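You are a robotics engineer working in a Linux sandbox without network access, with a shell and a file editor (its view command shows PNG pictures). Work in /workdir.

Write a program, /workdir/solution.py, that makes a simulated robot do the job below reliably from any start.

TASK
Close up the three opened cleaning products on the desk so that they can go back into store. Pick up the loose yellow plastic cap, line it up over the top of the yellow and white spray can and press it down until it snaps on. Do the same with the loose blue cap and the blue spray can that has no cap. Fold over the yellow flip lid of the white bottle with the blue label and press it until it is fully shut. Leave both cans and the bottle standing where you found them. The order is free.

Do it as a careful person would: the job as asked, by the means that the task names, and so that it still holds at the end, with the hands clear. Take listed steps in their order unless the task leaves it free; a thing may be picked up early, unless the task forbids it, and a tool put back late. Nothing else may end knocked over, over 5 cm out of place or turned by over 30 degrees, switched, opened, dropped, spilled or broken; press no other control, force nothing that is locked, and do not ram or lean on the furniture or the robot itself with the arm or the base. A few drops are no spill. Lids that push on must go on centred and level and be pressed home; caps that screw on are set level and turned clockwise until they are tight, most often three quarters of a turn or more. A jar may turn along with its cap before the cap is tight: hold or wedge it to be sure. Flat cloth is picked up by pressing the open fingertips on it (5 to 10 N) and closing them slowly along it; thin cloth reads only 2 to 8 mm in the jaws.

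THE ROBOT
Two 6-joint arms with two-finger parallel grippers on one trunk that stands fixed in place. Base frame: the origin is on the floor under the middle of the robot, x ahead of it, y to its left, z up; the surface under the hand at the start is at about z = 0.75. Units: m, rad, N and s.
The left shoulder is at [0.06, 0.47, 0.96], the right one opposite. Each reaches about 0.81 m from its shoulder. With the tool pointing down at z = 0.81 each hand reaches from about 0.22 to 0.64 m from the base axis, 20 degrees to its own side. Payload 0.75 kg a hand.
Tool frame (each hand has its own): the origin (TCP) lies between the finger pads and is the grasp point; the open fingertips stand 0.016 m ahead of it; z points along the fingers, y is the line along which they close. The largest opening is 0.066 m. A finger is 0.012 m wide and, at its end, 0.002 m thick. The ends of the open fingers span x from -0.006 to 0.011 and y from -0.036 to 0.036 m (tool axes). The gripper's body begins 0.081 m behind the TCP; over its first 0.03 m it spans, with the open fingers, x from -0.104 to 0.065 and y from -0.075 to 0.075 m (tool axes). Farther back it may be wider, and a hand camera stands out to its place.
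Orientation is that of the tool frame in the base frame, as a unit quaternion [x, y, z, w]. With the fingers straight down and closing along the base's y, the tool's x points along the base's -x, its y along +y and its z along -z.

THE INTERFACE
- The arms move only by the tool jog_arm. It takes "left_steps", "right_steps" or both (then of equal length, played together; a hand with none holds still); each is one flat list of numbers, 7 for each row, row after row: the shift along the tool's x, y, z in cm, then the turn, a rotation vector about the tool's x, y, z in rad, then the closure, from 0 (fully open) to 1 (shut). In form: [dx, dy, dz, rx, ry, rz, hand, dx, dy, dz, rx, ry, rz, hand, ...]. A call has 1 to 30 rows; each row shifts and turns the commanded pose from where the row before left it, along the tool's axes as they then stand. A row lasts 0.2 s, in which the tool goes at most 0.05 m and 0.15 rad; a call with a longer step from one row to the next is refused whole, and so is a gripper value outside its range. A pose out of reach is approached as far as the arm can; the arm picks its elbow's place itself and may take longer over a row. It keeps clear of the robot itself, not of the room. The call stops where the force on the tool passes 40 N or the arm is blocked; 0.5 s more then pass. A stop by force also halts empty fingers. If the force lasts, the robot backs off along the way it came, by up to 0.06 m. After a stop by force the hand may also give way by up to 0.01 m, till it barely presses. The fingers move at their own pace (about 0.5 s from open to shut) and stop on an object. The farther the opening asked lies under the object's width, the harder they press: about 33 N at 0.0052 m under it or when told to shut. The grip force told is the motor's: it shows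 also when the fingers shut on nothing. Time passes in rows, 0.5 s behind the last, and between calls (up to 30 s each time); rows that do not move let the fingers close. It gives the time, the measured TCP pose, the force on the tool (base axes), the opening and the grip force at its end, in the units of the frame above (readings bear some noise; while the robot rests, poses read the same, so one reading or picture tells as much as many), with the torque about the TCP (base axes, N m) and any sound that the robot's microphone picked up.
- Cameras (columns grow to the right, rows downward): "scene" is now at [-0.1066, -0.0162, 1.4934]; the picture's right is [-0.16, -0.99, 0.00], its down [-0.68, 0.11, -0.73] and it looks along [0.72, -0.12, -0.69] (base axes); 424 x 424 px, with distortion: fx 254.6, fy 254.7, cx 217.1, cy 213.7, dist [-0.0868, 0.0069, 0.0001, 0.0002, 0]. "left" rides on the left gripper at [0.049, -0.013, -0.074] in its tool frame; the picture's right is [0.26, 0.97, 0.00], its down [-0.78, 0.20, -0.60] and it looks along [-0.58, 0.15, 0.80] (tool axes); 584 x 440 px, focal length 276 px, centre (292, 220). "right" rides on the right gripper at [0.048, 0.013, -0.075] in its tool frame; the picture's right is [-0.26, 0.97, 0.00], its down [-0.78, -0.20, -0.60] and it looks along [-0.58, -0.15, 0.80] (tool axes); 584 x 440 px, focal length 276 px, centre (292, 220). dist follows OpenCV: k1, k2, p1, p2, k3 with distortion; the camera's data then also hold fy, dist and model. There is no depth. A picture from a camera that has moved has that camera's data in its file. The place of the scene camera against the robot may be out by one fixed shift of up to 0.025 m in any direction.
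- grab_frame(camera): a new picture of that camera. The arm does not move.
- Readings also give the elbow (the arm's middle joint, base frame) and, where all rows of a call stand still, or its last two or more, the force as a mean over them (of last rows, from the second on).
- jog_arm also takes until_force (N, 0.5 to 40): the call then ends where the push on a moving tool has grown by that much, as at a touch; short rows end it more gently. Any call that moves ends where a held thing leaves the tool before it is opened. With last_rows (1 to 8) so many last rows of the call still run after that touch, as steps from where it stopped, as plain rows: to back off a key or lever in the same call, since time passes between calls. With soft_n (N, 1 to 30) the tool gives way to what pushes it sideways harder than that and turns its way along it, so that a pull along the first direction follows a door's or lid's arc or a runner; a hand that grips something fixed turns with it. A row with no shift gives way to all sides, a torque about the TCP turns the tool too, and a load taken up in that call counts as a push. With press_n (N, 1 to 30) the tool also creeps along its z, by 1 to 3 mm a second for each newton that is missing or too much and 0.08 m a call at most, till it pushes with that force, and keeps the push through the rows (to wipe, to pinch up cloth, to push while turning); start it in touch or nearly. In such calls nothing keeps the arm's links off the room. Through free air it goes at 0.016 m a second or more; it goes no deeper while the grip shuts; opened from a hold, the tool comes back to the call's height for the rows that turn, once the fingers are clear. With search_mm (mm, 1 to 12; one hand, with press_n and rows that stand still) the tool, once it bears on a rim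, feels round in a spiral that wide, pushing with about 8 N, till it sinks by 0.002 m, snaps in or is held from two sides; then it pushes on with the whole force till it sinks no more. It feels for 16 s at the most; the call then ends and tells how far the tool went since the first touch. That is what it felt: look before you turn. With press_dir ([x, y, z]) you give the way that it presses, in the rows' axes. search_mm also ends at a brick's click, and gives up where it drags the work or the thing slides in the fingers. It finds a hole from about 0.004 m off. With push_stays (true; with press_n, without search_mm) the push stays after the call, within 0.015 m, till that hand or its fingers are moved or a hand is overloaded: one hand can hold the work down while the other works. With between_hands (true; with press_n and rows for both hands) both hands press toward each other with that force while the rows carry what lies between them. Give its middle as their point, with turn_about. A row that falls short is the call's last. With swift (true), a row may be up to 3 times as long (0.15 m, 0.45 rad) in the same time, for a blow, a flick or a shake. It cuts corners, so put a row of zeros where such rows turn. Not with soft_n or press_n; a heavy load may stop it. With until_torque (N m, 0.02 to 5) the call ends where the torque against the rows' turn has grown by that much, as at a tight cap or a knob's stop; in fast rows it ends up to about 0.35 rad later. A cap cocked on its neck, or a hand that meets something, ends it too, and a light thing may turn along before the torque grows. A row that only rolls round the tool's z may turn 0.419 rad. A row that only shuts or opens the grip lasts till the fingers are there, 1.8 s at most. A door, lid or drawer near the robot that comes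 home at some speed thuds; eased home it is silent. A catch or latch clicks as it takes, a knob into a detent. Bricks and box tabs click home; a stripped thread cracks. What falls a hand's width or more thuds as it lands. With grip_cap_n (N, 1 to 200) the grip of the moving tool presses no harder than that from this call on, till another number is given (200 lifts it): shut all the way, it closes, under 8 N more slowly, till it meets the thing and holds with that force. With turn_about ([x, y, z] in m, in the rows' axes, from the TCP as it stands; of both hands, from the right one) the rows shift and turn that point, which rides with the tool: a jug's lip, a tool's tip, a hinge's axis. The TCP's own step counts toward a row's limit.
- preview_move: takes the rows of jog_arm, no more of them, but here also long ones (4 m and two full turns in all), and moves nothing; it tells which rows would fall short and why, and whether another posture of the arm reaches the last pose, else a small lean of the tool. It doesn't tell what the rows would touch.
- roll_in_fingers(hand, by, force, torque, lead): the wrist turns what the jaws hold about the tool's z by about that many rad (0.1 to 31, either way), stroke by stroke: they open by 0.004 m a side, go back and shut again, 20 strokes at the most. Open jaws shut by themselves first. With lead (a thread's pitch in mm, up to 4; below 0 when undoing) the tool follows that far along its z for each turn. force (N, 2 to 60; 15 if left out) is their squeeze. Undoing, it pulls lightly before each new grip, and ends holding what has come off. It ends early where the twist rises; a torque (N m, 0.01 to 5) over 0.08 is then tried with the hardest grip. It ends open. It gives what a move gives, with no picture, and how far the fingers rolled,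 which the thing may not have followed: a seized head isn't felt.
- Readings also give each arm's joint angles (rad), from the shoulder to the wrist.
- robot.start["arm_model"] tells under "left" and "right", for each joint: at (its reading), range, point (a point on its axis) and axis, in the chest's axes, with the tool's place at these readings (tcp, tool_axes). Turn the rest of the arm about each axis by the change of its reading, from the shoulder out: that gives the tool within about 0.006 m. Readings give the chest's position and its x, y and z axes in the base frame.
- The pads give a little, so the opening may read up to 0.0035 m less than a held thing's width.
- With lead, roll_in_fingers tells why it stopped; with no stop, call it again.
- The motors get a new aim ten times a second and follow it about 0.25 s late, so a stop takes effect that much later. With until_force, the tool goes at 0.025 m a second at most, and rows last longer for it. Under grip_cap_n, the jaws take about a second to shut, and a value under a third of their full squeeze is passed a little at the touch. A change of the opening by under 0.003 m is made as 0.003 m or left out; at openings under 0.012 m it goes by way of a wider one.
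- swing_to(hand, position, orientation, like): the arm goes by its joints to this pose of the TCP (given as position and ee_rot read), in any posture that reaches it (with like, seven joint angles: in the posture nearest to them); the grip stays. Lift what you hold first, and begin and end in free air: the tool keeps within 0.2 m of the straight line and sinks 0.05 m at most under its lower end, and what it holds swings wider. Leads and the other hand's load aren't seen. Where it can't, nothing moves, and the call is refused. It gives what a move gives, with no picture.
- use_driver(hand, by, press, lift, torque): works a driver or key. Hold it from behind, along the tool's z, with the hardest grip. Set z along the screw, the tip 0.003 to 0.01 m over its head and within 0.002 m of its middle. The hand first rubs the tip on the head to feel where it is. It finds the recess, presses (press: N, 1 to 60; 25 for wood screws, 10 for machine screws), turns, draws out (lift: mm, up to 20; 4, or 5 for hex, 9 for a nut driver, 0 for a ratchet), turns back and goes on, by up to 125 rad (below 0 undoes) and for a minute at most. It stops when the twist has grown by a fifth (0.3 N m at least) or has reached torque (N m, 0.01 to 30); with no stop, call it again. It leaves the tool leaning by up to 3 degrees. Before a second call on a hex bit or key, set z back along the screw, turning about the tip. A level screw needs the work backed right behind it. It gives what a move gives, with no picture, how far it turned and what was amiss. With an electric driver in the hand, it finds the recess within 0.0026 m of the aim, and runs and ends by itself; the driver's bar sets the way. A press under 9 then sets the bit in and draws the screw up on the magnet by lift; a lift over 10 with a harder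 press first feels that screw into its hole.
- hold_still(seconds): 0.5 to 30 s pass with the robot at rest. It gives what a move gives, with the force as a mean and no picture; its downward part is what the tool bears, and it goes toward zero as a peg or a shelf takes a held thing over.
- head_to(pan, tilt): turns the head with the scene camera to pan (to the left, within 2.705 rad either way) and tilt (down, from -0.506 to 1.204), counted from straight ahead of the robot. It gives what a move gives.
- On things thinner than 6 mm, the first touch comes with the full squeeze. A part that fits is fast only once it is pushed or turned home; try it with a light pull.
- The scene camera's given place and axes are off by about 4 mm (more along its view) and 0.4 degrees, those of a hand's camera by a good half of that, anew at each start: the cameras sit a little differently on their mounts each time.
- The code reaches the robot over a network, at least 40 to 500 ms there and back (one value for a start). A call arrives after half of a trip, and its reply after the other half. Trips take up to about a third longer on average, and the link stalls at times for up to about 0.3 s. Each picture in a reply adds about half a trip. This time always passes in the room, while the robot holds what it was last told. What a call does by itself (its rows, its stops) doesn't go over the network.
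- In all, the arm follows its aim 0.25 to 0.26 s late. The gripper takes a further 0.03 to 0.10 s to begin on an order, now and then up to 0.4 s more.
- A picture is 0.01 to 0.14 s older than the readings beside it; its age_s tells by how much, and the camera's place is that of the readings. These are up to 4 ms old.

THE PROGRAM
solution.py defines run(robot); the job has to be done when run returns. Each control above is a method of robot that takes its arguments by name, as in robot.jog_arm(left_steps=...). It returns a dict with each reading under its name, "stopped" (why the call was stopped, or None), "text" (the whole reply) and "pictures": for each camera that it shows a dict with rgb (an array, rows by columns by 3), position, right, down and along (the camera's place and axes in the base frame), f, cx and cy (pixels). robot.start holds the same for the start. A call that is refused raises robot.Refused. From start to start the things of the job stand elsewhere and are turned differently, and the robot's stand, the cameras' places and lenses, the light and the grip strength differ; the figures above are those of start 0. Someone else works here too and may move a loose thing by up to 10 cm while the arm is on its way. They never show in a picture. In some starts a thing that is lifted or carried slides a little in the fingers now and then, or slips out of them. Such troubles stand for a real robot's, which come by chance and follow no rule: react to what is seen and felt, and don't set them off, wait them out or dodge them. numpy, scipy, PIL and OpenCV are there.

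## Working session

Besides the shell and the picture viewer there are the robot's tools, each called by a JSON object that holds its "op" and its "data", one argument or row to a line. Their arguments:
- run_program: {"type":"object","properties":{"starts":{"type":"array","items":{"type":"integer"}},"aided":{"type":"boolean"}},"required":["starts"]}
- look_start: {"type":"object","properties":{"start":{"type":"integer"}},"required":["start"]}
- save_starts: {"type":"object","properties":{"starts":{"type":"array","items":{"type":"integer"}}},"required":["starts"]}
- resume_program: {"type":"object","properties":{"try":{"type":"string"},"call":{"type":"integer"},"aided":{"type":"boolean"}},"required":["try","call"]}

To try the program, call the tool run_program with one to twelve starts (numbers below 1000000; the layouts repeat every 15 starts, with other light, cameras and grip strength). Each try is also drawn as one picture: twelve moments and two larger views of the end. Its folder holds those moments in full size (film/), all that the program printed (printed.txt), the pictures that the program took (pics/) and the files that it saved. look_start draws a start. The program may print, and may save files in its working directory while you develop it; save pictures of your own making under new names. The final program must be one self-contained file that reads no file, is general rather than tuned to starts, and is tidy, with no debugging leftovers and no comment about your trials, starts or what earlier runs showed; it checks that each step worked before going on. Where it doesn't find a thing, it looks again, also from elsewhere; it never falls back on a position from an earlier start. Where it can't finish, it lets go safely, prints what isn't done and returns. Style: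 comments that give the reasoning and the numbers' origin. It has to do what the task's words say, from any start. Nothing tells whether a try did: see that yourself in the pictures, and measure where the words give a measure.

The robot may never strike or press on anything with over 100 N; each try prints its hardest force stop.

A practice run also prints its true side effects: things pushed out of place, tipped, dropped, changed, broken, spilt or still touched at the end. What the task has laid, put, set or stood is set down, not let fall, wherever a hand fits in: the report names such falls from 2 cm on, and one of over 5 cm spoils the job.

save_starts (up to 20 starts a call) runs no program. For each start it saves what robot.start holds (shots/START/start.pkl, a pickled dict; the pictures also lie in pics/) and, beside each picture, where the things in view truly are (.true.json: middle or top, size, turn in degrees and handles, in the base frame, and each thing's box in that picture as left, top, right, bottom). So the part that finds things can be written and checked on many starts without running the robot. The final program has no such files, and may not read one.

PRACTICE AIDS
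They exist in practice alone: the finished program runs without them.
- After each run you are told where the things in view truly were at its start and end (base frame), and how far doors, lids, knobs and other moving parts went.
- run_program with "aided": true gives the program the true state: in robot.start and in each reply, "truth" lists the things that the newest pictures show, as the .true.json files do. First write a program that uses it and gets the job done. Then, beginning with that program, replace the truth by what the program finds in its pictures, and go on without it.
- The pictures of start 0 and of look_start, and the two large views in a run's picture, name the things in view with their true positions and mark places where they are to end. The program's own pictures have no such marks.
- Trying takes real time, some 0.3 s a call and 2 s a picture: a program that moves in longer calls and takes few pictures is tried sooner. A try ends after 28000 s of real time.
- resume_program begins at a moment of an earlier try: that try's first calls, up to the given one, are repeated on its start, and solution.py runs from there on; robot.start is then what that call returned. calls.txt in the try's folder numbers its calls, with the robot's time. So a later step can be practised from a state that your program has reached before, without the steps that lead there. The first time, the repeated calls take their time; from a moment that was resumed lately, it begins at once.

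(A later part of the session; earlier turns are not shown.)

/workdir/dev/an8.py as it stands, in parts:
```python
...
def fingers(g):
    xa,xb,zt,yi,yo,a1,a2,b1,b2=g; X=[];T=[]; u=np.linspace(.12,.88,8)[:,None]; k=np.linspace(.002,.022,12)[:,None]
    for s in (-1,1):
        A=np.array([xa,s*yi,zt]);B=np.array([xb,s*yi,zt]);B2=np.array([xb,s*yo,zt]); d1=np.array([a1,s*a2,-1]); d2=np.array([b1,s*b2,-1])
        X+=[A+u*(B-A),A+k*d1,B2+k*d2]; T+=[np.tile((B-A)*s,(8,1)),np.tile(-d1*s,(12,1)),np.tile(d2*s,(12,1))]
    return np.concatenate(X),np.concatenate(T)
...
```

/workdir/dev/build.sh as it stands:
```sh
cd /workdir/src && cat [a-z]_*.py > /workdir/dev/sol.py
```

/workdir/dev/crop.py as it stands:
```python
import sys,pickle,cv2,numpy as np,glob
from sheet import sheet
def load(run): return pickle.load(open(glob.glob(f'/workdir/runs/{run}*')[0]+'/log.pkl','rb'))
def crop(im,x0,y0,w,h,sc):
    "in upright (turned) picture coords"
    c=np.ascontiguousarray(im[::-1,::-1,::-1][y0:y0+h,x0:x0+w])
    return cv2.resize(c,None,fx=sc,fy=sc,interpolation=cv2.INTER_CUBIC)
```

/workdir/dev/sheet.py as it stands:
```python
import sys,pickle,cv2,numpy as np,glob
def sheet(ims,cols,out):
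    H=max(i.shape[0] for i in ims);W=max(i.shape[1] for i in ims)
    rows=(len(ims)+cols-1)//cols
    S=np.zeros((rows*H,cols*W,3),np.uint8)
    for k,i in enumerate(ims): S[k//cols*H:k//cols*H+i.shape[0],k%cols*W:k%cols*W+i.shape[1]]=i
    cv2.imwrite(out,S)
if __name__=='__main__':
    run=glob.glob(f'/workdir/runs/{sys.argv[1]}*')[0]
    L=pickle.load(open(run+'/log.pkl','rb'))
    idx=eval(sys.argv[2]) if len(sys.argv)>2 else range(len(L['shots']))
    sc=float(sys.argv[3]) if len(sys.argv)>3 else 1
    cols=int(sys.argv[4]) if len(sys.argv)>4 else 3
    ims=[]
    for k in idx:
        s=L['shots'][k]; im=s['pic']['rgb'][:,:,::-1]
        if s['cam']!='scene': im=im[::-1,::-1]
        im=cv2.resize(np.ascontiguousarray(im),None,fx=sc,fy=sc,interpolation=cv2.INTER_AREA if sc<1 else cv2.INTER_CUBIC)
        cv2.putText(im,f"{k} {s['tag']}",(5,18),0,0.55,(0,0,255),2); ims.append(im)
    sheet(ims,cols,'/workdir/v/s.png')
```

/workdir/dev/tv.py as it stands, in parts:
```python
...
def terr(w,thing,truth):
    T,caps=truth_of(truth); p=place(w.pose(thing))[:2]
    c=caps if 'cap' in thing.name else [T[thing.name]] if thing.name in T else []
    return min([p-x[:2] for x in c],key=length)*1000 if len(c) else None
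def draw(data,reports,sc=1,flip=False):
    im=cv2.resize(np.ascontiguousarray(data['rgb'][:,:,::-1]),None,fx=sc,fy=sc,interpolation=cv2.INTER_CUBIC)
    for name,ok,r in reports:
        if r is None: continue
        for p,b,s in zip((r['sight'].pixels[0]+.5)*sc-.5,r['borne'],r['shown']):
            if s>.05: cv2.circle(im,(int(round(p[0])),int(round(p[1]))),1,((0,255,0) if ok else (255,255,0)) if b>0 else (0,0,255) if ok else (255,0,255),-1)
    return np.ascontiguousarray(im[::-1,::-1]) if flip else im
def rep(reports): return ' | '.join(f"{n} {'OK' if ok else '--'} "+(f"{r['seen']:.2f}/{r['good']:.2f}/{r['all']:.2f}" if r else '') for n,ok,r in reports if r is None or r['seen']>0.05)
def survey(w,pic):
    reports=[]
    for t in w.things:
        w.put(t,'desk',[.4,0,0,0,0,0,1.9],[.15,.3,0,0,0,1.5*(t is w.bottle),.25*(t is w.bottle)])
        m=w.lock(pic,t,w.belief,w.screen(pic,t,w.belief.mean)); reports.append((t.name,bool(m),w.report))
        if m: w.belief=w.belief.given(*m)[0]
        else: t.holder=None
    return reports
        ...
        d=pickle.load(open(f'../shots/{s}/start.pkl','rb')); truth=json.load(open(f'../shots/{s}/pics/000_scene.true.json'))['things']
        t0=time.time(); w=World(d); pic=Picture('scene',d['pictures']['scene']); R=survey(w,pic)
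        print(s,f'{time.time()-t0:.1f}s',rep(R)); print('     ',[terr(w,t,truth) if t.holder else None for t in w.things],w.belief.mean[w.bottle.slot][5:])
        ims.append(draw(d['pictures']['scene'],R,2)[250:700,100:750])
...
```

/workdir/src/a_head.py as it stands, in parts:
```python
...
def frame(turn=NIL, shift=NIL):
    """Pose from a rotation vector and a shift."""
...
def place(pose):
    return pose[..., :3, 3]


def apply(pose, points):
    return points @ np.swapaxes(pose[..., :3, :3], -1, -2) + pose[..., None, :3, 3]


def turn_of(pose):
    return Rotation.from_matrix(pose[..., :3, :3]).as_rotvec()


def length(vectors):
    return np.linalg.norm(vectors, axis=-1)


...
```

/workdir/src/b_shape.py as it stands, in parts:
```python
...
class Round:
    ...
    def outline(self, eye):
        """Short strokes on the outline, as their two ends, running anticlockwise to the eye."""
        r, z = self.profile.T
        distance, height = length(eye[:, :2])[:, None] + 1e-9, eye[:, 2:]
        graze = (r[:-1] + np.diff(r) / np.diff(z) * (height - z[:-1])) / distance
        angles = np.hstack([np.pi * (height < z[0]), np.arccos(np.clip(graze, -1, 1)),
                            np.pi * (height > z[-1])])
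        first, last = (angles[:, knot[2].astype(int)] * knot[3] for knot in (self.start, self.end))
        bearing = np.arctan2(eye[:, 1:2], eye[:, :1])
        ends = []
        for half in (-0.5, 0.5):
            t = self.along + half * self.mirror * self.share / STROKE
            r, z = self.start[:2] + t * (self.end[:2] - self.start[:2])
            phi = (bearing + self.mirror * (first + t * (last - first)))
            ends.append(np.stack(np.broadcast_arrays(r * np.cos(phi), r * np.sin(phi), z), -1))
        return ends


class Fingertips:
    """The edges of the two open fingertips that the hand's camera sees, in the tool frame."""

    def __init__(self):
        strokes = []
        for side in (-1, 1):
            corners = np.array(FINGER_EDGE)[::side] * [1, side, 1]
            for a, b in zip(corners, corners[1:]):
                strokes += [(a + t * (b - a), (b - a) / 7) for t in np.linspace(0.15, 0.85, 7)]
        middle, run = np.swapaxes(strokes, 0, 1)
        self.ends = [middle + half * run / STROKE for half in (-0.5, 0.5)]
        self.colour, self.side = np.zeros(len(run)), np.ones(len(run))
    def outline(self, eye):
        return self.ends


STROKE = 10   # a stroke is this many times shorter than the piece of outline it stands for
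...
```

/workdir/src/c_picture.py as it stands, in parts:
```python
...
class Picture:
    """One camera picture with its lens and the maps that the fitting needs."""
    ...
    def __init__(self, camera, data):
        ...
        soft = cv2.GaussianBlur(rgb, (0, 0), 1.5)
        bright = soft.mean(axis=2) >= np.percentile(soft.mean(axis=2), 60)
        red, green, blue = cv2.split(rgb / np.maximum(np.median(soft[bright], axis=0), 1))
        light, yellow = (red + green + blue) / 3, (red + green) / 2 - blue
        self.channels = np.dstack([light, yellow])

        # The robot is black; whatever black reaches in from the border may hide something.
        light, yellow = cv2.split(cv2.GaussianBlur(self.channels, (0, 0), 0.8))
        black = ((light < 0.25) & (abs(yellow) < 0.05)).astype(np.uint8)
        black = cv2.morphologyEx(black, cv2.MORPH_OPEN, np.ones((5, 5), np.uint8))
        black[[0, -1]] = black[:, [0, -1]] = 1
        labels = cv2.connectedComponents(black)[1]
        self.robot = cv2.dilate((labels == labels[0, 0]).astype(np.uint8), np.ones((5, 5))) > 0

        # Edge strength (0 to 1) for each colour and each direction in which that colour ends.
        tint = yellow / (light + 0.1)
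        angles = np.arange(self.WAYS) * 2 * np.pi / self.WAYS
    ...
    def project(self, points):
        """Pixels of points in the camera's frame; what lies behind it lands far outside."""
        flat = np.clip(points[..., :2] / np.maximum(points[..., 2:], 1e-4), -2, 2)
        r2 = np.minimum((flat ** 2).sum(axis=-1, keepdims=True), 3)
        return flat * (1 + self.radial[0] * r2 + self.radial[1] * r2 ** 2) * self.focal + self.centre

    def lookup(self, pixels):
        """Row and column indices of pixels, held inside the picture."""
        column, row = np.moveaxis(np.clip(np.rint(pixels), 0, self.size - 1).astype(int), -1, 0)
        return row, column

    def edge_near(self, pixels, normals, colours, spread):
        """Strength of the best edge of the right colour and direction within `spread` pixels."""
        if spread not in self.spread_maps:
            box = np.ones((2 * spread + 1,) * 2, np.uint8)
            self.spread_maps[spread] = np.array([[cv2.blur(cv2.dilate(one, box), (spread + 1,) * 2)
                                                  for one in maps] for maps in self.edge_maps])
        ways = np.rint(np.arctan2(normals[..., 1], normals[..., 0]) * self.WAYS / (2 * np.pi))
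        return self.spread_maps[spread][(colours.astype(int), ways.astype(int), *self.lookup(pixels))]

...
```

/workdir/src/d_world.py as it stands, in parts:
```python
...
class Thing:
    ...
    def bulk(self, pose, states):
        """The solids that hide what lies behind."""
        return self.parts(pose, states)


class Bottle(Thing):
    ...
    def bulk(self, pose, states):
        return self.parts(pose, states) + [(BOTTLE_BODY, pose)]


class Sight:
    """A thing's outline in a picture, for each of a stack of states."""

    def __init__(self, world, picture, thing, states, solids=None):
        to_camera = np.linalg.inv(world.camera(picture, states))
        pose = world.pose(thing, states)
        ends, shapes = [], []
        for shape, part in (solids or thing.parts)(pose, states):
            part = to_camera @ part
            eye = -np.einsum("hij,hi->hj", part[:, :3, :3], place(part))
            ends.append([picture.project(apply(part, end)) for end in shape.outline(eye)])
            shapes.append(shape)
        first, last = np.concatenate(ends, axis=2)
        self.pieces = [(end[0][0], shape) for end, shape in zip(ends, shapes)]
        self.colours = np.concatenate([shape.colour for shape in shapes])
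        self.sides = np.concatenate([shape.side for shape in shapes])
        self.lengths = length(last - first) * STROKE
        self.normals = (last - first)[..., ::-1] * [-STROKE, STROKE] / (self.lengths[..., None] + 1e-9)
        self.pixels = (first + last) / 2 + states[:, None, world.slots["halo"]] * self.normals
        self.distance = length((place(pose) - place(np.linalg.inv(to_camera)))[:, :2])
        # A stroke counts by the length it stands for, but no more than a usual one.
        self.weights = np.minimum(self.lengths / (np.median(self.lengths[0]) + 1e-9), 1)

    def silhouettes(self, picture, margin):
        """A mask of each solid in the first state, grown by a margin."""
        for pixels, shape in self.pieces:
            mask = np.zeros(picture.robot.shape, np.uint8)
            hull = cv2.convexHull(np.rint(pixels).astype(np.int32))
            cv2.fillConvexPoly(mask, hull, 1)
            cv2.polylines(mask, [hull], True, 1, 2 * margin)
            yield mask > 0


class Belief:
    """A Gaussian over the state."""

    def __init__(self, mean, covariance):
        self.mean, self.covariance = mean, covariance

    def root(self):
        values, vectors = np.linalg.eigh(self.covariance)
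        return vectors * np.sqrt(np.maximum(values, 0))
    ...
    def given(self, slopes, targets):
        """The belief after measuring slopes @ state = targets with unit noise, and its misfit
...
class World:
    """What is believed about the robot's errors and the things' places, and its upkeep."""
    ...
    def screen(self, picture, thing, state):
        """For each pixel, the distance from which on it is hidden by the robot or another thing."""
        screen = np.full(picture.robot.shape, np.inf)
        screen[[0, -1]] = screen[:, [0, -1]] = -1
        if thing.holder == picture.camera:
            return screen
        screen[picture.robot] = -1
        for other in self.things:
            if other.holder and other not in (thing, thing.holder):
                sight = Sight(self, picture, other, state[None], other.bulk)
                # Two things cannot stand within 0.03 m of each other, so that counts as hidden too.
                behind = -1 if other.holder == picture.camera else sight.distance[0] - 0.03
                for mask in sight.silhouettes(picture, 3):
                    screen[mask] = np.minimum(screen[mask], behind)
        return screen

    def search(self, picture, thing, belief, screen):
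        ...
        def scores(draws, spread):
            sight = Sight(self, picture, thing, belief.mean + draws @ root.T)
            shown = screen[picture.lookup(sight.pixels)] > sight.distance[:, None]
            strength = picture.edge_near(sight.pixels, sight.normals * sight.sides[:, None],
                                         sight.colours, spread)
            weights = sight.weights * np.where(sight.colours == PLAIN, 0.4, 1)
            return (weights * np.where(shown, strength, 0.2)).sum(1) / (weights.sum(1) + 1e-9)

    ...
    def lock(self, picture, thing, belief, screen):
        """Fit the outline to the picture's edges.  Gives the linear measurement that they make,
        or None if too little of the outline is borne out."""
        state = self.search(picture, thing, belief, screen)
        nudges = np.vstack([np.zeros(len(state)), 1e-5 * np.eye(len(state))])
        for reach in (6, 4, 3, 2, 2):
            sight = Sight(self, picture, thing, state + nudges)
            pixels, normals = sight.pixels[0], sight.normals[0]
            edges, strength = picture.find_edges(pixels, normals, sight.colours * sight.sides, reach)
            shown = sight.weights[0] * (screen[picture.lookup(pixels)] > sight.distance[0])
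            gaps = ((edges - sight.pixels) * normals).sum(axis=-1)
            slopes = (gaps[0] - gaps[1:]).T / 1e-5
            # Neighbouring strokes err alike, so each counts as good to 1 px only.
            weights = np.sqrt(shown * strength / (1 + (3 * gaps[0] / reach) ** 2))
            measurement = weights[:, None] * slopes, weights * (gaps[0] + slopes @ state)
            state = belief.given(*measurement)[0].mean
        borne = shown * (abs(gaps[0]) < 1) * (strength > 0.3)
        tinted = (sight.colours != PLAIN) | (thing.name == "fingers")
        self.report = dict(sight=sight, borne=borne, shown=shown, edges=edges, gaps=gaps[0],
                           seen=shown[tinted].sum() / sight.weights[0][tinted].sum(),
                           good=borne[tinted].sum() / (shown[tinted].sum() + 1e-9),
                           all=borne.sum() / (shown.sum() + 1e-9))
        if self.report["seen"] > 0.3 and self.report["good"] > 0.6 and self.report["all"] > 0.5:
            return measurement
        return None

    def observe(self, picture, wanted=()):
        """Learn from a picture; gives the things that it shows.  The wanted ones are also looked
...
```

View /workdir/v/s.png

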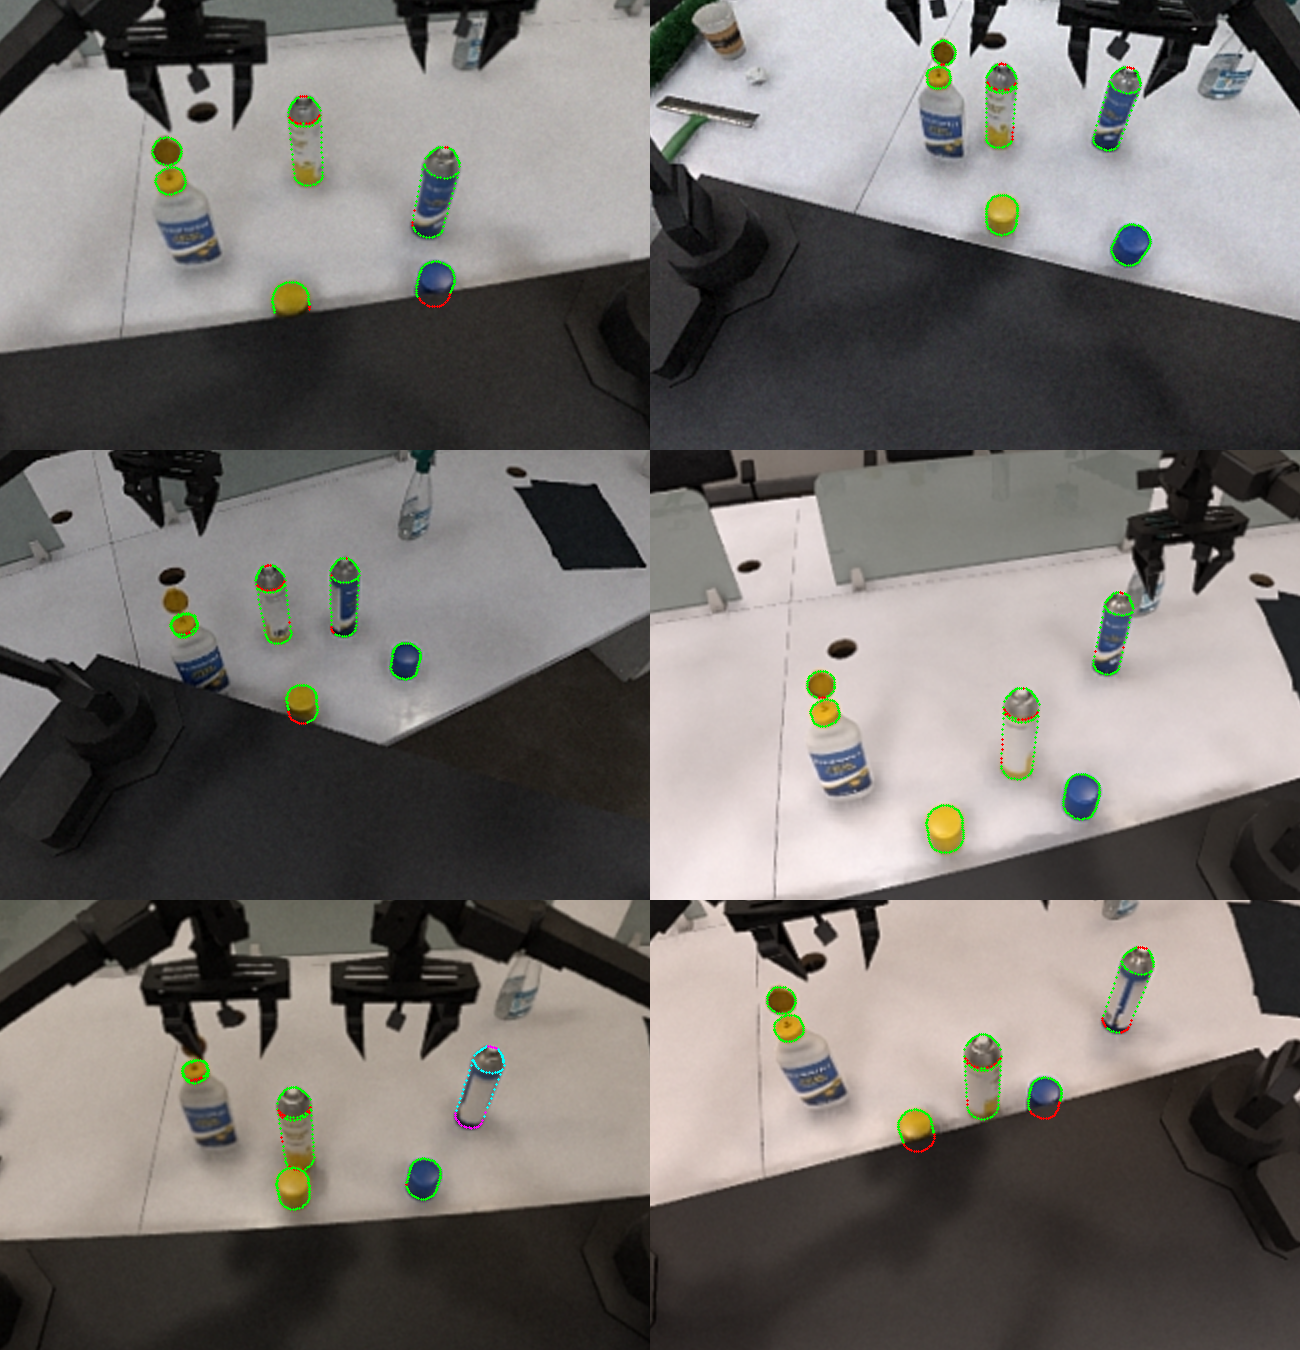

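```bash
cd /workdir/src && python3 - <<'E'
import re
s=open('b_shape.py').read()
s=s.replace('''        return ends


class Fingertips''','''        return ends

    def in_line(self, eye, points):
        """Whether the lines from the eye through the points meet the solid, taken as a cylinder
        1 mm larger all round."""
        rays = points - eye[:, None]
        ends = [(z - eye[:, 2:]) / (rays[..., 2] + 1e-12)
                for z in (self.profile[0, 1] - 0.001, self.top + 0.001)]
        eye, rays = eye[:, None, :2], rays[..., :2]
        nearest = np.clip(-(eye * rays).sum(-1) / (rays ** 2).sum(-1), *np.sort(ends, axis=0))
        return length(eye + nearest[..., None] * rays) < self.radius + 0.001


class Fingertips''')
open('b_shape.py','w').write(s)
s=open('c_picture.py').read()
s=s.replace("(light < 0.25) & (abs(yellow) < 0.05)","(light < 0.38) & (abs(yellow) < 0.06)")
open('c_picture.py','w').write(s)
s=open('d_world.py').read()
a=s.index("class Sight:"); b=s.index("class Belief:")
s=s[:a]+'''class Sight:
    """A thing's outline in a picture, for each of a stack of states."""

    def __init__(self, world, picture, thing, states):
        camera, pose = world.camera(picture, states), world.pose(thing, states)
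        parts = [(shape, inverse(camera) @ part) for shape, part in thing.parts(pose, states)]
        strokes, covered = [], []
        for shape, part in parts:
            ends = [apply(part, end) for end in shape.outline(place(inverse(part)))]
            strokes.append([picture.project(end) for end in ends])
            # Where the solids of one thing overlap, there is no edge to be seen.
            covered.append(np.zeros(ends[0].shape[:2], bool))
            for other, at in parts:
                if other is not shape:
                    covered[-1] |= other.in_line(place(inverse(at)), apply(inverse(at), ends[0]))
        first, last = np.concatenate(strokes, axis=2)
        self.colours = np.concatenate([shape.colour for shape, _ in parts])
        self.sides = np.concatenate([shape.side for shape, _ in parts])
        self.lengths = length(last - first) * STROKE + 1e-9
        self.normals = (last - first)[..., ::-1] * [-STROKE, STROKE] / self.lengths[..., None]
        self.pixels = (first + last) / 2 + states[:, None, world.slots["halo"]] * self.normals
        self.covered = np.hstack(covered)
        self.distance = length((place(pose) - place(camera))[:, None, :2])
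        # A stroke counts by the length it stands for, but no more than a usual one.
        self.weights = np.minimum(self.lengths / np.median(self.lengths, axis=1)[:, None], 1)

    def shown(self, picture, screen):
        return ~self.covered & (screen[picture.lookup(self.pixels)] > self.distance)


'''+s[b:]
s=s.replace('''                sight = Sight(self, picture, other, state[None], other.bulk)
                # Two things cannot stand within 0.03 m of each other, so that counts as hidden too.
                behind = -1 if other.holder == picture.camera else sight.distance[0] - 0.03
                for mask in sight.silhouettes(picture, 3):
                    screen[mask] = np.minimum(screen[mask], behind)
''','''                pose = self.pose(other, state[None])
                # Nothing can stand within 0.03 m before a thing's middle: that is ruled out too.
                behind = length((place(pose) - place(camera))[0, :2]) - 0.03
                for shape, part in other.bulk(pose, state[None]):
                    mask = picture.silhouette(shape, inverse(camera) @ part)
                    screen[mask] = np.minimum(screen[mask], behind * (other.holder != picture.camera))
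''').replace('''        screen[picture.robot] = -1
''','''        screen[picture.robot] = -1
        camera = self.camera(picture, state[None])
''')
s=s.replace("shown = screen[picture.lookup(sight.pixels)] > sight.distance[:, None]","shown = sight.shown(picture, screen)")
s=s.replace("sight.weights[0] * (screen[picture.lookup(pixels)] > sight.distance[0])","sight.weights[0] * sight.shown(picture, screen)[0]")
s=s.replace("np.linalg.inv(","inverse(")
s=s.replace('''        self.report = dict(sight=sight,''','''        near = picture.edge_near(pixels, normals * sight.sides[:, None], sight.colours, 1)
        self.report = dict(near=(near * shown)[tinted].sum() / (shown[tinted].sum() + 1e-9), sight=sight,''')
open('d_world.py','w').write(s)
s=open('a_head.py').read()
s=s.replace('''def turn_of(pose)''','''def inverse(pose):
    return np.linalg.inv(pose)


def turn_of(pose)''')
open('a_head.py','w').write(s)
s=open('c_picture.py').read()
s=s.replace('''    def edge_near(''','''    def silhouette(self, shape, pose):
        """Mask of a solid, grown by 3 px; the pose is a stack of one, in the camera's frame."""
        points = apply(pose, shape.outline(place(inverse(pose)))[0])[0]
        mask = np.zeros(self.robot.shape, np.uint8)
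        if (points[:, 2] > 0.01).any():
            hull = cv2.convexHull(np.rint(self.project(points[points[:, 2] > 0.01])).astype(np.int32))
            cv2.polylines(cv2.fillConvexPoly(mask, hull, 1), [hull], True, 1, 6)
        return mask > 0

    def edge_near(''')
open('c_picture.py','w').write(s)
s=open('../dev/tv.py').read()
s=s.replace("{r['all']:.2f}\"","{r['all']:.2f}/{r['near']:.2f}\"")
open('../dev/tv.py','w').write(s)
E
sh /workdir/dev/build.sh; cd /workdir/dev && OMP_NUM_THREADS=1 python3 tv.py "range(20)" | cut -c1-260
```

```text
0 3.9s yellow can OK 1.00/0.73/0.82/0.89 | blue can OK 1.00/0.94/0.95/0.82 | bottle OK 0.84/0.91/0.91/0.94 | yellow cap OK 1.00/1.00/1.00/1.00 | blue cap OK 1.00/1.00/1.00/1.00
      [array([ 8.18, -7.89]), array([  8.23, -12.53]), array([ 8.18, -0.65]), array([ 3.78, -3.91]), array([ 4.07, -9.31])] [6.3  1.99]
1 3.4s yellow can OK 1.00/0.70/0.81/0.83 | blue can OK 1.00/0.94/0.94/0.80 | bottle OK 1.00/1.00/1.00/1.00 | yellow cap OK 0.60/1.00/1.00/1.00 | blue cap OK 0.60/1.00/1.00/1.00
      [array([17.01,  2.24]), array([15.35,  0.03]), array([19.5 ,  6.26]), array([14.71,  5.11]), array([12.51,  1.65])] [-0.01  1.99]
2 3.9s yellow can OK 1.00/0.68/0.74/0.81 | blue can OK 1.00/0.82/0.77/0.70 | bottle OK 1.00/0.88/0.88/1.00 | yellow cap OK 1.00/1.00/1.00/1.00 | blue cap OK 1.00/1.00/1.00/1.00
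      [array([ 0.01, -5.11]), array([ 2.18, -5.68]), array([ 1.64, -4.92]), array([ 1.93, -4.59]), array([ 1.67, -5.7 ])] [-6.27  1.95]
3 3.4s yellow can OK 1.00/0.68/0.81/0.83 | blue can OK 1.00/0.91/0.90/0.85 | bottle OK 0.90/0.92/0.92/0.97 | yellow cap OK 1.00/1.00/1.00/1.00 | blue cap OK 1.00/1.00/1.00/1.00
      [array([7.99, 5.62]), array([9.53, 3.55]), array([12.91,  8.15]), array([7.33, 6.97]), array([5.98, 3.85])] [0.02 2.03]
4 3.0s yellow can OK 1.00/0.78/0.81/0.85 | blue can OK 1.00/1.00/0.95/0.87 | bottle OK 1.00/0.97/0.97/1.00 | yellow cap OK 1.00/1.00/1.00/1.00 | blue cap OK 1.00/1.00/1.00/1.00
      [array([ 4.61, 13.73]), array([ 9.04, 12.11]), array([ 5.96, 15.4 ]), array([ 3.94, 11.68]), array([5.28, 8.89])] [-0.01  1.97]
5 3.5s yellow can OK 1.00/0.85/0.91/0.88 | blue can OK 1.00/0.88/0.89/0.72 | bottle OK 1.00/1.00/1.00/0.99 | yellow cap OK 1.00/1.00/1.00/1.00 | blue cap OK 1.00/1.00/1.00/1.00
      [array([10.29,  9.71]), array([10.9 ,  6.99]), None, array([8.15, 9.83]), array([10.29,  7.6 ])] [0.02 1.95]
6 3.4s yellow can OK 1.00/0.67/0.77/0.81 | blue can OK 1.00/0.89/0.90/0.71 | bottle OK 1.00/0.97/0.97/0.99 | yellow cap OK 1.00/1.00/1.00/1.00 | blue cap OK 1.00/1.00/1.00/1.00
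      [array([-1.66, -6.74]), array([-0.87, -8.62]), array([ 1.5 , -3.86]), array([-2.17, -5.6 ]), array([-2.12, -8.73])] [-0.    2.03]
7 3.5s yellow can OK 1.00/0.68/0.78/0.85 | blue can OK 1.00/0.88/0.94/0.78 | bottle OK 1.00/0.99/0.99/0.99 | yellow cap OK 0.70/1.00/1.00/1.00 | blue cap OK 1.00/1.00/1.00/1.00
      [array([ 3.15, -6.67]), array([ 6.36, -4.8 ]), array([ 5.61, -5.69]), array([ 5.89, -5.54]), array([ 162.29, -161.09])] [0.79 1.98]
8 3.9s yellow can OK 1.00/0.73/0.82/0.84 | blue can OK 1.00/1.00/0.95/0.86 | bottle OK 1.00/0.96/0.96/0.99 | yellow cap OK 1.00/1.00/1.00/1.00 | blue cap OK 1.00/1.00/1.00/1.00
      [array([3.12, 0.56]), array([ 8.28, -2.87]), None, array([  3.68, 222.36]), array([ 3.83, -0.17])] [-0.    2.01]
9 3.5s yellow can OK 1.00/0.84/0.85/0.78 | blue can OK 1.00/0.85/0.89/0.79 | bottle OK 1.00/0.96/0.96/1.00 | yellow cap -- 1.00/0.24/0.24/0.67 | blue cap OK 0.60/1.00/1.00/1.00
      [array([9.37, 1.38]), array([10.09,  0.39]), array([10.73,  2.28]), None, array([ 9.11, -0.49])] [-0.01  1.96]
10 3.5s yellow can OK 1.00/0.61/0.78/0.62 | blue can -- 1.00/0.48/0.70/0.54 | bottle -- 0.97/0.52/0.52/0.78 | yellow cap -- 1.00/0.51/0.51/0.65 | blue cap OK 1.00/0.98/0.98/1.00
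      [array([ 2.39, -4.53]), None, None, None, array([ 3.21, -8.56])] [0.  1.9]
11 3.4s yellow can OK 1.00/0.75/0.84/0.85 | blue can OK 1.00/0.94/0.94/0.82 | bottle OK 1.00/0.94/0.94/1.00 | yellow cap OK 1.00/1.00/1.00/1.00 | blue cap OK 1.00/1.00/1.00/1.00
      [array([ 3.39, -0.95]), array([ 3.09, -2.34]), array([3.99, 0.84]), array([1.3 , 0.33]), array([ 0.2 , -2.17])] [-0.01  2.01]
12 3.4s yellow can OK 0.84/0.64/0.80/0.75 | blue can OK 1.00/0.69/0.81/0.69 | bottle OK 1.00/1.00/1.00/1.00 | yellow cap OK 0.57/1.00/1.00/1.00 | blue cap OK 0.57/1.00/1.00/1.00
      [array([8.16, 0.67]), array([11.  , -2.79]), array([9.93, 3.64]), array([7.8 , 2.47]), array([ 7.08, -1.18])] [0.01 1.98]
13 3.2s yellow can OK 1.00/0.68/0.81/0.79 | blue can OK 1.00/0.88/0.92/0.72 | bottle OK 0.81/0.95/0.95/0.99 | yellow cap OK 1.00/1.00/1.00/1.00 | blue cap OK 1.00/1.00/1.00/1.00
      [array([10.1 ,  3.22]), array([10.81,  0.89]), array([13.01,  3.16]), array([10.27,  1.95]), array([10.69,  0.22])] [-0.04  1.93]
14 3.4s yellow can OK 1.00/0.68/0.80/0.82 | blue can OK 1.00/0.91/0.94/0.89 | bottle OK 1.00/0.96/0.96/0.99 | yellow cap OK 0.61/0.98/0.98/1.00 | blue cap OK 0.61/1.00/1.00/1.00
      [array([ 6.33, -7.49]), array([  6.67, -11.1 ]), array([ 9.47, -1.76]), array([ 4.04, -4.48]), array([ 4.1 , -9.17])] [-0.05  1.91]
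15 3.0s yellow can OK 1.00/0.68/0.81/0.90 | blue can OK 1.00/0.94/0.93/0.85 | bottle OK 1.00/1.00/1.00/0.99 | yellow cap OK 1.00/1.00/1.00/1.00 | blue cap OK 1.00/1.00/1.00/1.00
      [array([ 6.45, -8.07]), array([ 7.23, -8.67]), None, array([  9.87, 213.54]), array([ 7.82, -7.37])] [-0.    2.01]
16 3.2s yellow can OK 1.00/0.82/0.87/0.88 | blue can OK 1.00/0.94/0.95/0.84 | bottle OK 1.00/0.99/0.99/1.00 | yellow cap -- 0.85/0.44/0.44/0.77 | blue cap OK 0.59/1.00/1.00/1.00
      [array([15.47, -6.24]), array([ 14.87, -10.66]), array([15.22, -2.97]), None, array([11.75, -9.76])] [0.01 2.02]
17 3.3s yellow can OK 1.00/0.67/0.78/0.84 | blue can OK 1.00/0.79/0.86/0.71 | bottle OK 1.00/0.97/0.97/1.00 | yellow cap OK 1.00/1.00/1.00/1.00 | blue cap OK 1.00/1.00/1.00/1.00
      [array([ 5.7 , -5.17]), array([ 9.57, -7.04]), array([ 8.44, -3.43]), array([ 6.37, -4.67]), array([ 6.46, -7.45])] [-0.01  1.97]
18 3.5s yellow can OK 1.00/0.68/0.80/0.84 | blue can OK 1.00/0.97/0.93/0.85 | bottle OK 0.90/0.93/0.93/1.00 | yellow cap OK 1.00/1.00/1.00/1.00 | blue cap OK 1.00/1.00/1.00/1.00
      [array([12.92,  0.6 ]), array([15.55, -2.36]), array([14.3,  5. ]), array([10.25,  2.6 ]), array([ 9.52, -1.45])] [-0.02  2.  ]
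19 3.2s yellow can OK 1.00/0.85/0.85/0.79 | blue can OK 0.86/0.93/0.95/0.91 | bottle OK 1.00/1.00/1.00/1.00 | yellow cap OK 1.00/1.00/1.00/1.00 | blue cap OK 1.00/1.00/1.00/1.00
      [array([ 4.79, -2.13]), array([ 7.89, -4.34]), array([ 6.9 , -1.05]), array([ 3.34, -2.94]), array([ 3.1 , -6.46])] [0.   1.96]
```

```bash
cd /workdir/dev && cat > th.py <<'E'
from tv import *
run=sys.argv[1]; L=load(run); d=L['start']; truth=d['truth']; S=L['shots']
w=World(d); R=survey(w,Picture('scene',d['pictures']['scene'])); print(rep(R))
ims=[]
for side in ('left','right'):
    pic=Picture(side,d['pictures'][side]); f=w.fingers[side]
    scr=w.screen(pic,f,w.belief.mean); m=w.lock(pic,f,w.belief,scr); print(side,rep([('f',bool(m),w.report)]))
    ims.append(draw(d['pictures'][side],[('f',bool(m),w.report)],1,True))
    if m and len(sys.argv)>4: w.belief=w.belief.given(*m)[0]; print(w.belief.mean[w.slots[side+' mount']]*1000)
show=eval(sys.argv[3])
for k in eval(sys.argv[2]):
    s=S[k]; t0=time.time(); pic=Picture(s['cam'],s['pic']); w.observe(pic)
    print(k,s['cam'],f'{time.time()-t0:.1f}s',rep(w.reports)); sl=w.slots[s['cam']] if s['cam']!='scene' else slice(0,0)
    print('        ',np.degrees(w.belief.mean[sl]),w.belief.mean[w.slots[s['cam']+' mount']]*1000,w.belief.mean[w.slots['desk']]*1000,*[terr(w,t,truth) if t.holder else None for t in w.things])
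    if k in show: ims.append(draw(s['pic'],w.reports,1,True))
sheet(ims,3,'/workdir/v/s.png')
E
OMP_NUM_THREADS=1 python3 th.py 004_start0 "list(range(0,10))+list(range(24,34))" "[0,1,2,3,24,25,26]" | cut -c1-260
```

```text
yellow can OK 1.00/0.73/0.82/0.89 | blue can OK 1.00/0.94/0.95/0.82 | bottle OK 0.84/0.91/0.91/0.94 | yellow cap OK 1.00/1.00/1.00/1.00 | blue cap OK 1.00/1.00/1.00/1.00
left f OK 1.00/0.93/0.93/1.00
right f OK 1.00/0.87/0.87/1.00
0 right 0.6s yellow can OK 0.77/0.84/0.87/0.79 | blue can OK 1.00/0.94/0.91/0.92 | yellow cap OK 0.99/1.00/1.00/1.00 | blue cap OK 1.00/0.97/0.97/0.99
         [-0.14 -0.07 -0.14 -2.41 -0.14  3.74] [ 0.61 -0.14  0.35  0.07  0.28 -1.63] [1.3] [ 1.8  -4.02] [ 0.31 -5.66] [ 1.76 -0.05] [-0.7  -1.71] [-1.07 -4.85]
1 right 0.8s yellow can OK 1.00/0.95/0.83/0.97 | blue can OK 1.00/0.68/0.80/0.54
         [ 0.57  0.21 -0.16 -2.44 -0.8   4.25] [-1.2   0.24  0.65  0.21  0.8   2.34] [-0.16] [ 7.4  -2.48] [ 6.18 -3.46] [7.87 0.78] [ 5.88 -0.34] [ 5.3  -2.87]
2 right 0.5s yellow can OK 0.81/0.90/0.87/0.94 | blue can -- 1.00/0.50/0.64/0.26
         [ 0.62  0.22 -0.14 -2.48 -0.86  4.29] [-1.61  0.24  0.65  0.24  0.98  2.84] [-0.29] [ 7.67 -2.4 ] [ 6.58 -3.24] [8.19 0.69] [ 6.33 -0.34] [ 5.77 -2.7 ]
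3 right 0.4s yellow can OK 1.00/0.98/0.90/0.96 | blue can -- 1.00/0.50/0.67/0.32 | yellow cap OK 0.94/1.00/1.00/0.99 | blue cap OK 0.70/0.96/0.96/0.88
         [ 0.56  0.13 -0.09 -2.44 -0.81  4.24] [-1.24  0.32  0.63  0.63  0.45  2.86] [-0.33] [ 6.81 -2.34] [ 5.8  -3.07] [7.29 0.26] [ 5.75 -0.63] [ 5.23 -2.53]
4 right 0.3s yellow can OK 1.00/0.98/0.90/0.94 | blue can -- 1.00/0.43/0.65/0.31 | yellow cap OK 0.98/1.00/1.00/1.00 | blue cap OK 0.68/0.98/0.98/0.87
         [ 0.51  0.13 -0.11 -2.44 -0.79  4.18] [-1.29  0.38  0.73  0.3   0.34  2.78] [-0.24] [ 6.6  -2.94] [ 5.67 -3.62] [ 7.04 -0.53] [ 5.65 -1.39] [ 5.16 -3.11]
5 right 0.3s yellow can OK 1.00/0.96/0.88/0.96 | blue can -- 1.00/0.47/0.67/0.35 | yellow cap OK 1.00/1.00/1.00/0.99 | blue cap OK 0.70/0.97/0.97/0.85
         [ 0.52  0.09 -0.09 -2.43 -0.78  4.2 ] [-1.19  0.23  0.58  0.53  0.33  2.9 ] [-0.13] [ 6.46 -2.71] [ 5.56 -3.34] [ 6.92 -0.48] [ 5.63 -1.27] [ 5.16 -2.84]
6 right 0.3s yellow can OK 1.00/0.98/0.91/0.95 | blue can -- 1.00/0.50/0.69/0.32 | yellow cap OK 0.98/1.00/1.00/1.00 | blue cap OK 0.66/1.00/1.00/0.86
         [ 0.54  0.09 -0.08 -2.42 -0.8   4.2 ] [-1.23  0.21  0.6   0.4   0.55  2.93] [-0.11] [ 6.61 -2.81] [ 5.75 -3.41] [ 7.06 -0.6 ] [ 5.81 -1.37] [ 5.37 -2.92]
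7 right 0.4s yellow can OK 1.00/1.00/0.91/0.95 | blue can -- 1.00/0.47/0.65/0.35 | yellow cap OK 0.93/1.00/1.00/0.99 | blue cap OK 0.72/0.95/0.95/0.87
         [ 0.54  0.07 -0.09 -2.42 -0.77  4.22] [-1.17  0.18  0.53  0.63  0.3   2.91] [-0.05] [ 6.28 -2.55] [ 5.41 -3.15] [ 6.75 -0.36] [ 5.49 -1.12] [ 5.04 -2.65]
8 right 0.5s yellow can OK 1.00/0.98/0.88/0.95 | blue can -- 1.00/0.50/0.68/0.35 | yellow cap OK 1.00/1.00/1.00/1.00 | blue cap OK 0.68/1.00/1.00/0.87
         [ 0.54  0.07 -0.11 -2.42 -0.74  4.23] [-1.13  0.15  0.49  0.68  0.3   2.9 ] [0.12] [ 6.25 -2.52] [ 5.38 -3.11] [ 6.72 -0.34] [ 5.47 -1.1 ] [ 5.03 -2.63]
9 right 0.5s yellow can OK 1.00/0.96/0.89/0.94 | blue can -- 1.00/0.50/0.68/0.34 | yellow cap OK 0.97/1.00/1.00/0.99 | blue cap OK 0.68/0.96/0.96/0.86
         [ 0.55  0.06 -0.09 -2.42 -0.75  4.23] [-1.1   0.12  0.46  0.72  0.31  2.92] [0.07] [ 6.2  -2.45] [ 5.35 -3.03] [ 6.68 -0.29] [ 5.44 -1.04] [ 5.01 -2.56]
24 right 0.4s yellow can OK 0.64/1.00/0.99/0.95 | blue can OK 1.00/0.91/0.89/0.91 | yellow cap OK 0.76/1.00/1.00/1.00 | blue cap OK 1.00/1.00/1.00/0.99
         [ 0.63  0.05 -0.14 -2.41 -0.73  4.35] [-0.49  0.07  0.34  0.97  0.38  3.28] [-0.14] [ 6.5  -1.65] [ 5.44 -2.25] [7.11 0.71] [ 5.67 -0.05] [ 5.08 -1.68]
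25 right 0.3s yellow can OK 0.64/1.00/1.00/0.95 | blue can OK 1.00/0.91/0.90/0.92 | yellow cap OK 0.66/1.00/1.00/1.00 | blue cap OK 1.00/0.98/0.98/0.99
         [ 0.65  0.08 -0.16 -2.43 -0.76  4.39] [-0.27  0.23  0.41  1.21  0.37  3.81] [-0.8] [ 7.01 -1.14] [ 5.88 -1.75] [7.63 1.27] [6.13 0.5 ] [ 5.49 -1.18]
26 right 0.3s yellow can OK 0.64/1.00/1.00/0.95 | blue can OK 1.00/0.94/0.91/0.92 | yellow cap OK 0.70/1.00/1.00/1.00 | blue cap OK 1.00/1.00/1.00/0.99
         [ 0.65  0.09 -0.18 -2.44 -0.76  4.4 ] [-0.08  0.28  0.43  1.3   0.31  4.25] [-1.25] [ 7.34 -0.96] [ 6.16 -1.59] [7.92 1.51] [6.39 0.7 ] [ 5.72 -1.02]
27 right 0.2s yellow can OK 0.64/0.98/0.95/0.95 | blue can OK 1.00/0.93/0.90/0.94 | yellow cap OK 0.66/1.00/1.00/1.00 | blue cap OK 1.00/1.00/1.00/0.99
         [ 0.68  0.1  -0.19 -2.44 -0.78  4.44] [0.14 0.26 0.36 1.49 0.35 4.39] [-1.49] [ 7.55 -0.62] [ 6.27 -1.22] [8.17 1.91] [6.58 1.1 ] [ 5.83 -0.65]
28 right 0.4s yellow can OK 0.64/1.00/0.97/0.95 | blue can OK 1.00/0.94/0.91/0.91 | yellow cap OK 0.72/1.00/1.00/1.00 | blue cap OK 1.00/0.99/0.99/0.99
         [ 0.68  0.11 -0.12 -2.45 -0.86  4.47] [0.24 0.31 0.36 1.6  0.32 4.54] [-2.13] [ 7.74 -0.47] [ 6.41 -1.06] [8.38 2.09] [6.75 1.27] [ 5.95 -0.49]
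29 right 0.6s yellow can OK 0.64/1.00/0.99/0.94 | blue can OK 1.00/0.94/0.93/0.91 | yellow cap OK 0.70/1.00/1.00/1.00 | blue cap OK 1.00/0.98/0.98/0.99
         [ 0.69  0.12 -0.15 -2.45 -0.84  4.48] [0.32 0.31 0.33 1.69 0.32 4.68] [-2.22] [ 7.9  -0.31] [ 6.51 -0.9 ] [8.53 2.27] [6.88 1.45] [ 6.04 -0.33]
30 right 0.4s yellow can OK 0.85/0.98/0.86/0.97 | blue can OK 1.00/0.81/0.87/0.58
         [ 0.67  0.19 -0.22 -2.46 -0.83  4.44] [-0.05  0.24  0.37  1.35 -0.24  4.9 ] [-2.64] [ 8.09 -0.83] [ 6.73 -1.48] [8.7  1.67] [7.1  0.84] [ 6.31 -0.89]
31 right 0.4s yellow can OK 1.00/0.98/0.90/0.98 | blue can OK 0.84/0.68/0.85/0.53 | yellow cap OK 0.47/1.00/1.00/1.00
         [ 0.64  0.18 -0.2  -2.46 -0.83  4.4 ] [-0.15  0.17  0.35  1.22 -0.19  4.76] [-2.4] [ 7.92 -1.17] [ 6.59 -1.77] [8.49 1.19] [7.   0.39] [ 6.26 -1.24]
32 right 0.4s yellow can OK 1.00/0.96/0.91/0.98 | blue can OK 1.00/0.94/0.86/0.84 | blue cap -- 0.20/1.00/1.00/1.00
         [ 0.64  0.15 -0.15 -2.44 -0.82  4.39] [-0.07 -0.07  0.21  1.09  0.28  4.24] [-1.66] [ 7.67 -1.36] [ 6.36 -1.94] [8.21 0.94] [6.79 0.16] [ 6.07 -1.43]
33 right 0.5s yellow can OK 0.73/0.86/0.74/0.94 | blue can OK 1.00/0.67/0.77/0.54
         [ 0.65  0.17 -0.2  -2.44 -0.8   4.4 ] [-0.17 -0.07  0.21  1.12 -0.07  4.53] [-1.85] [ 7.64 -1.39] [ 6.41 -1.92] [8.22 0.82] [6.85 0.08] [ 6.15 -1.43]
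```

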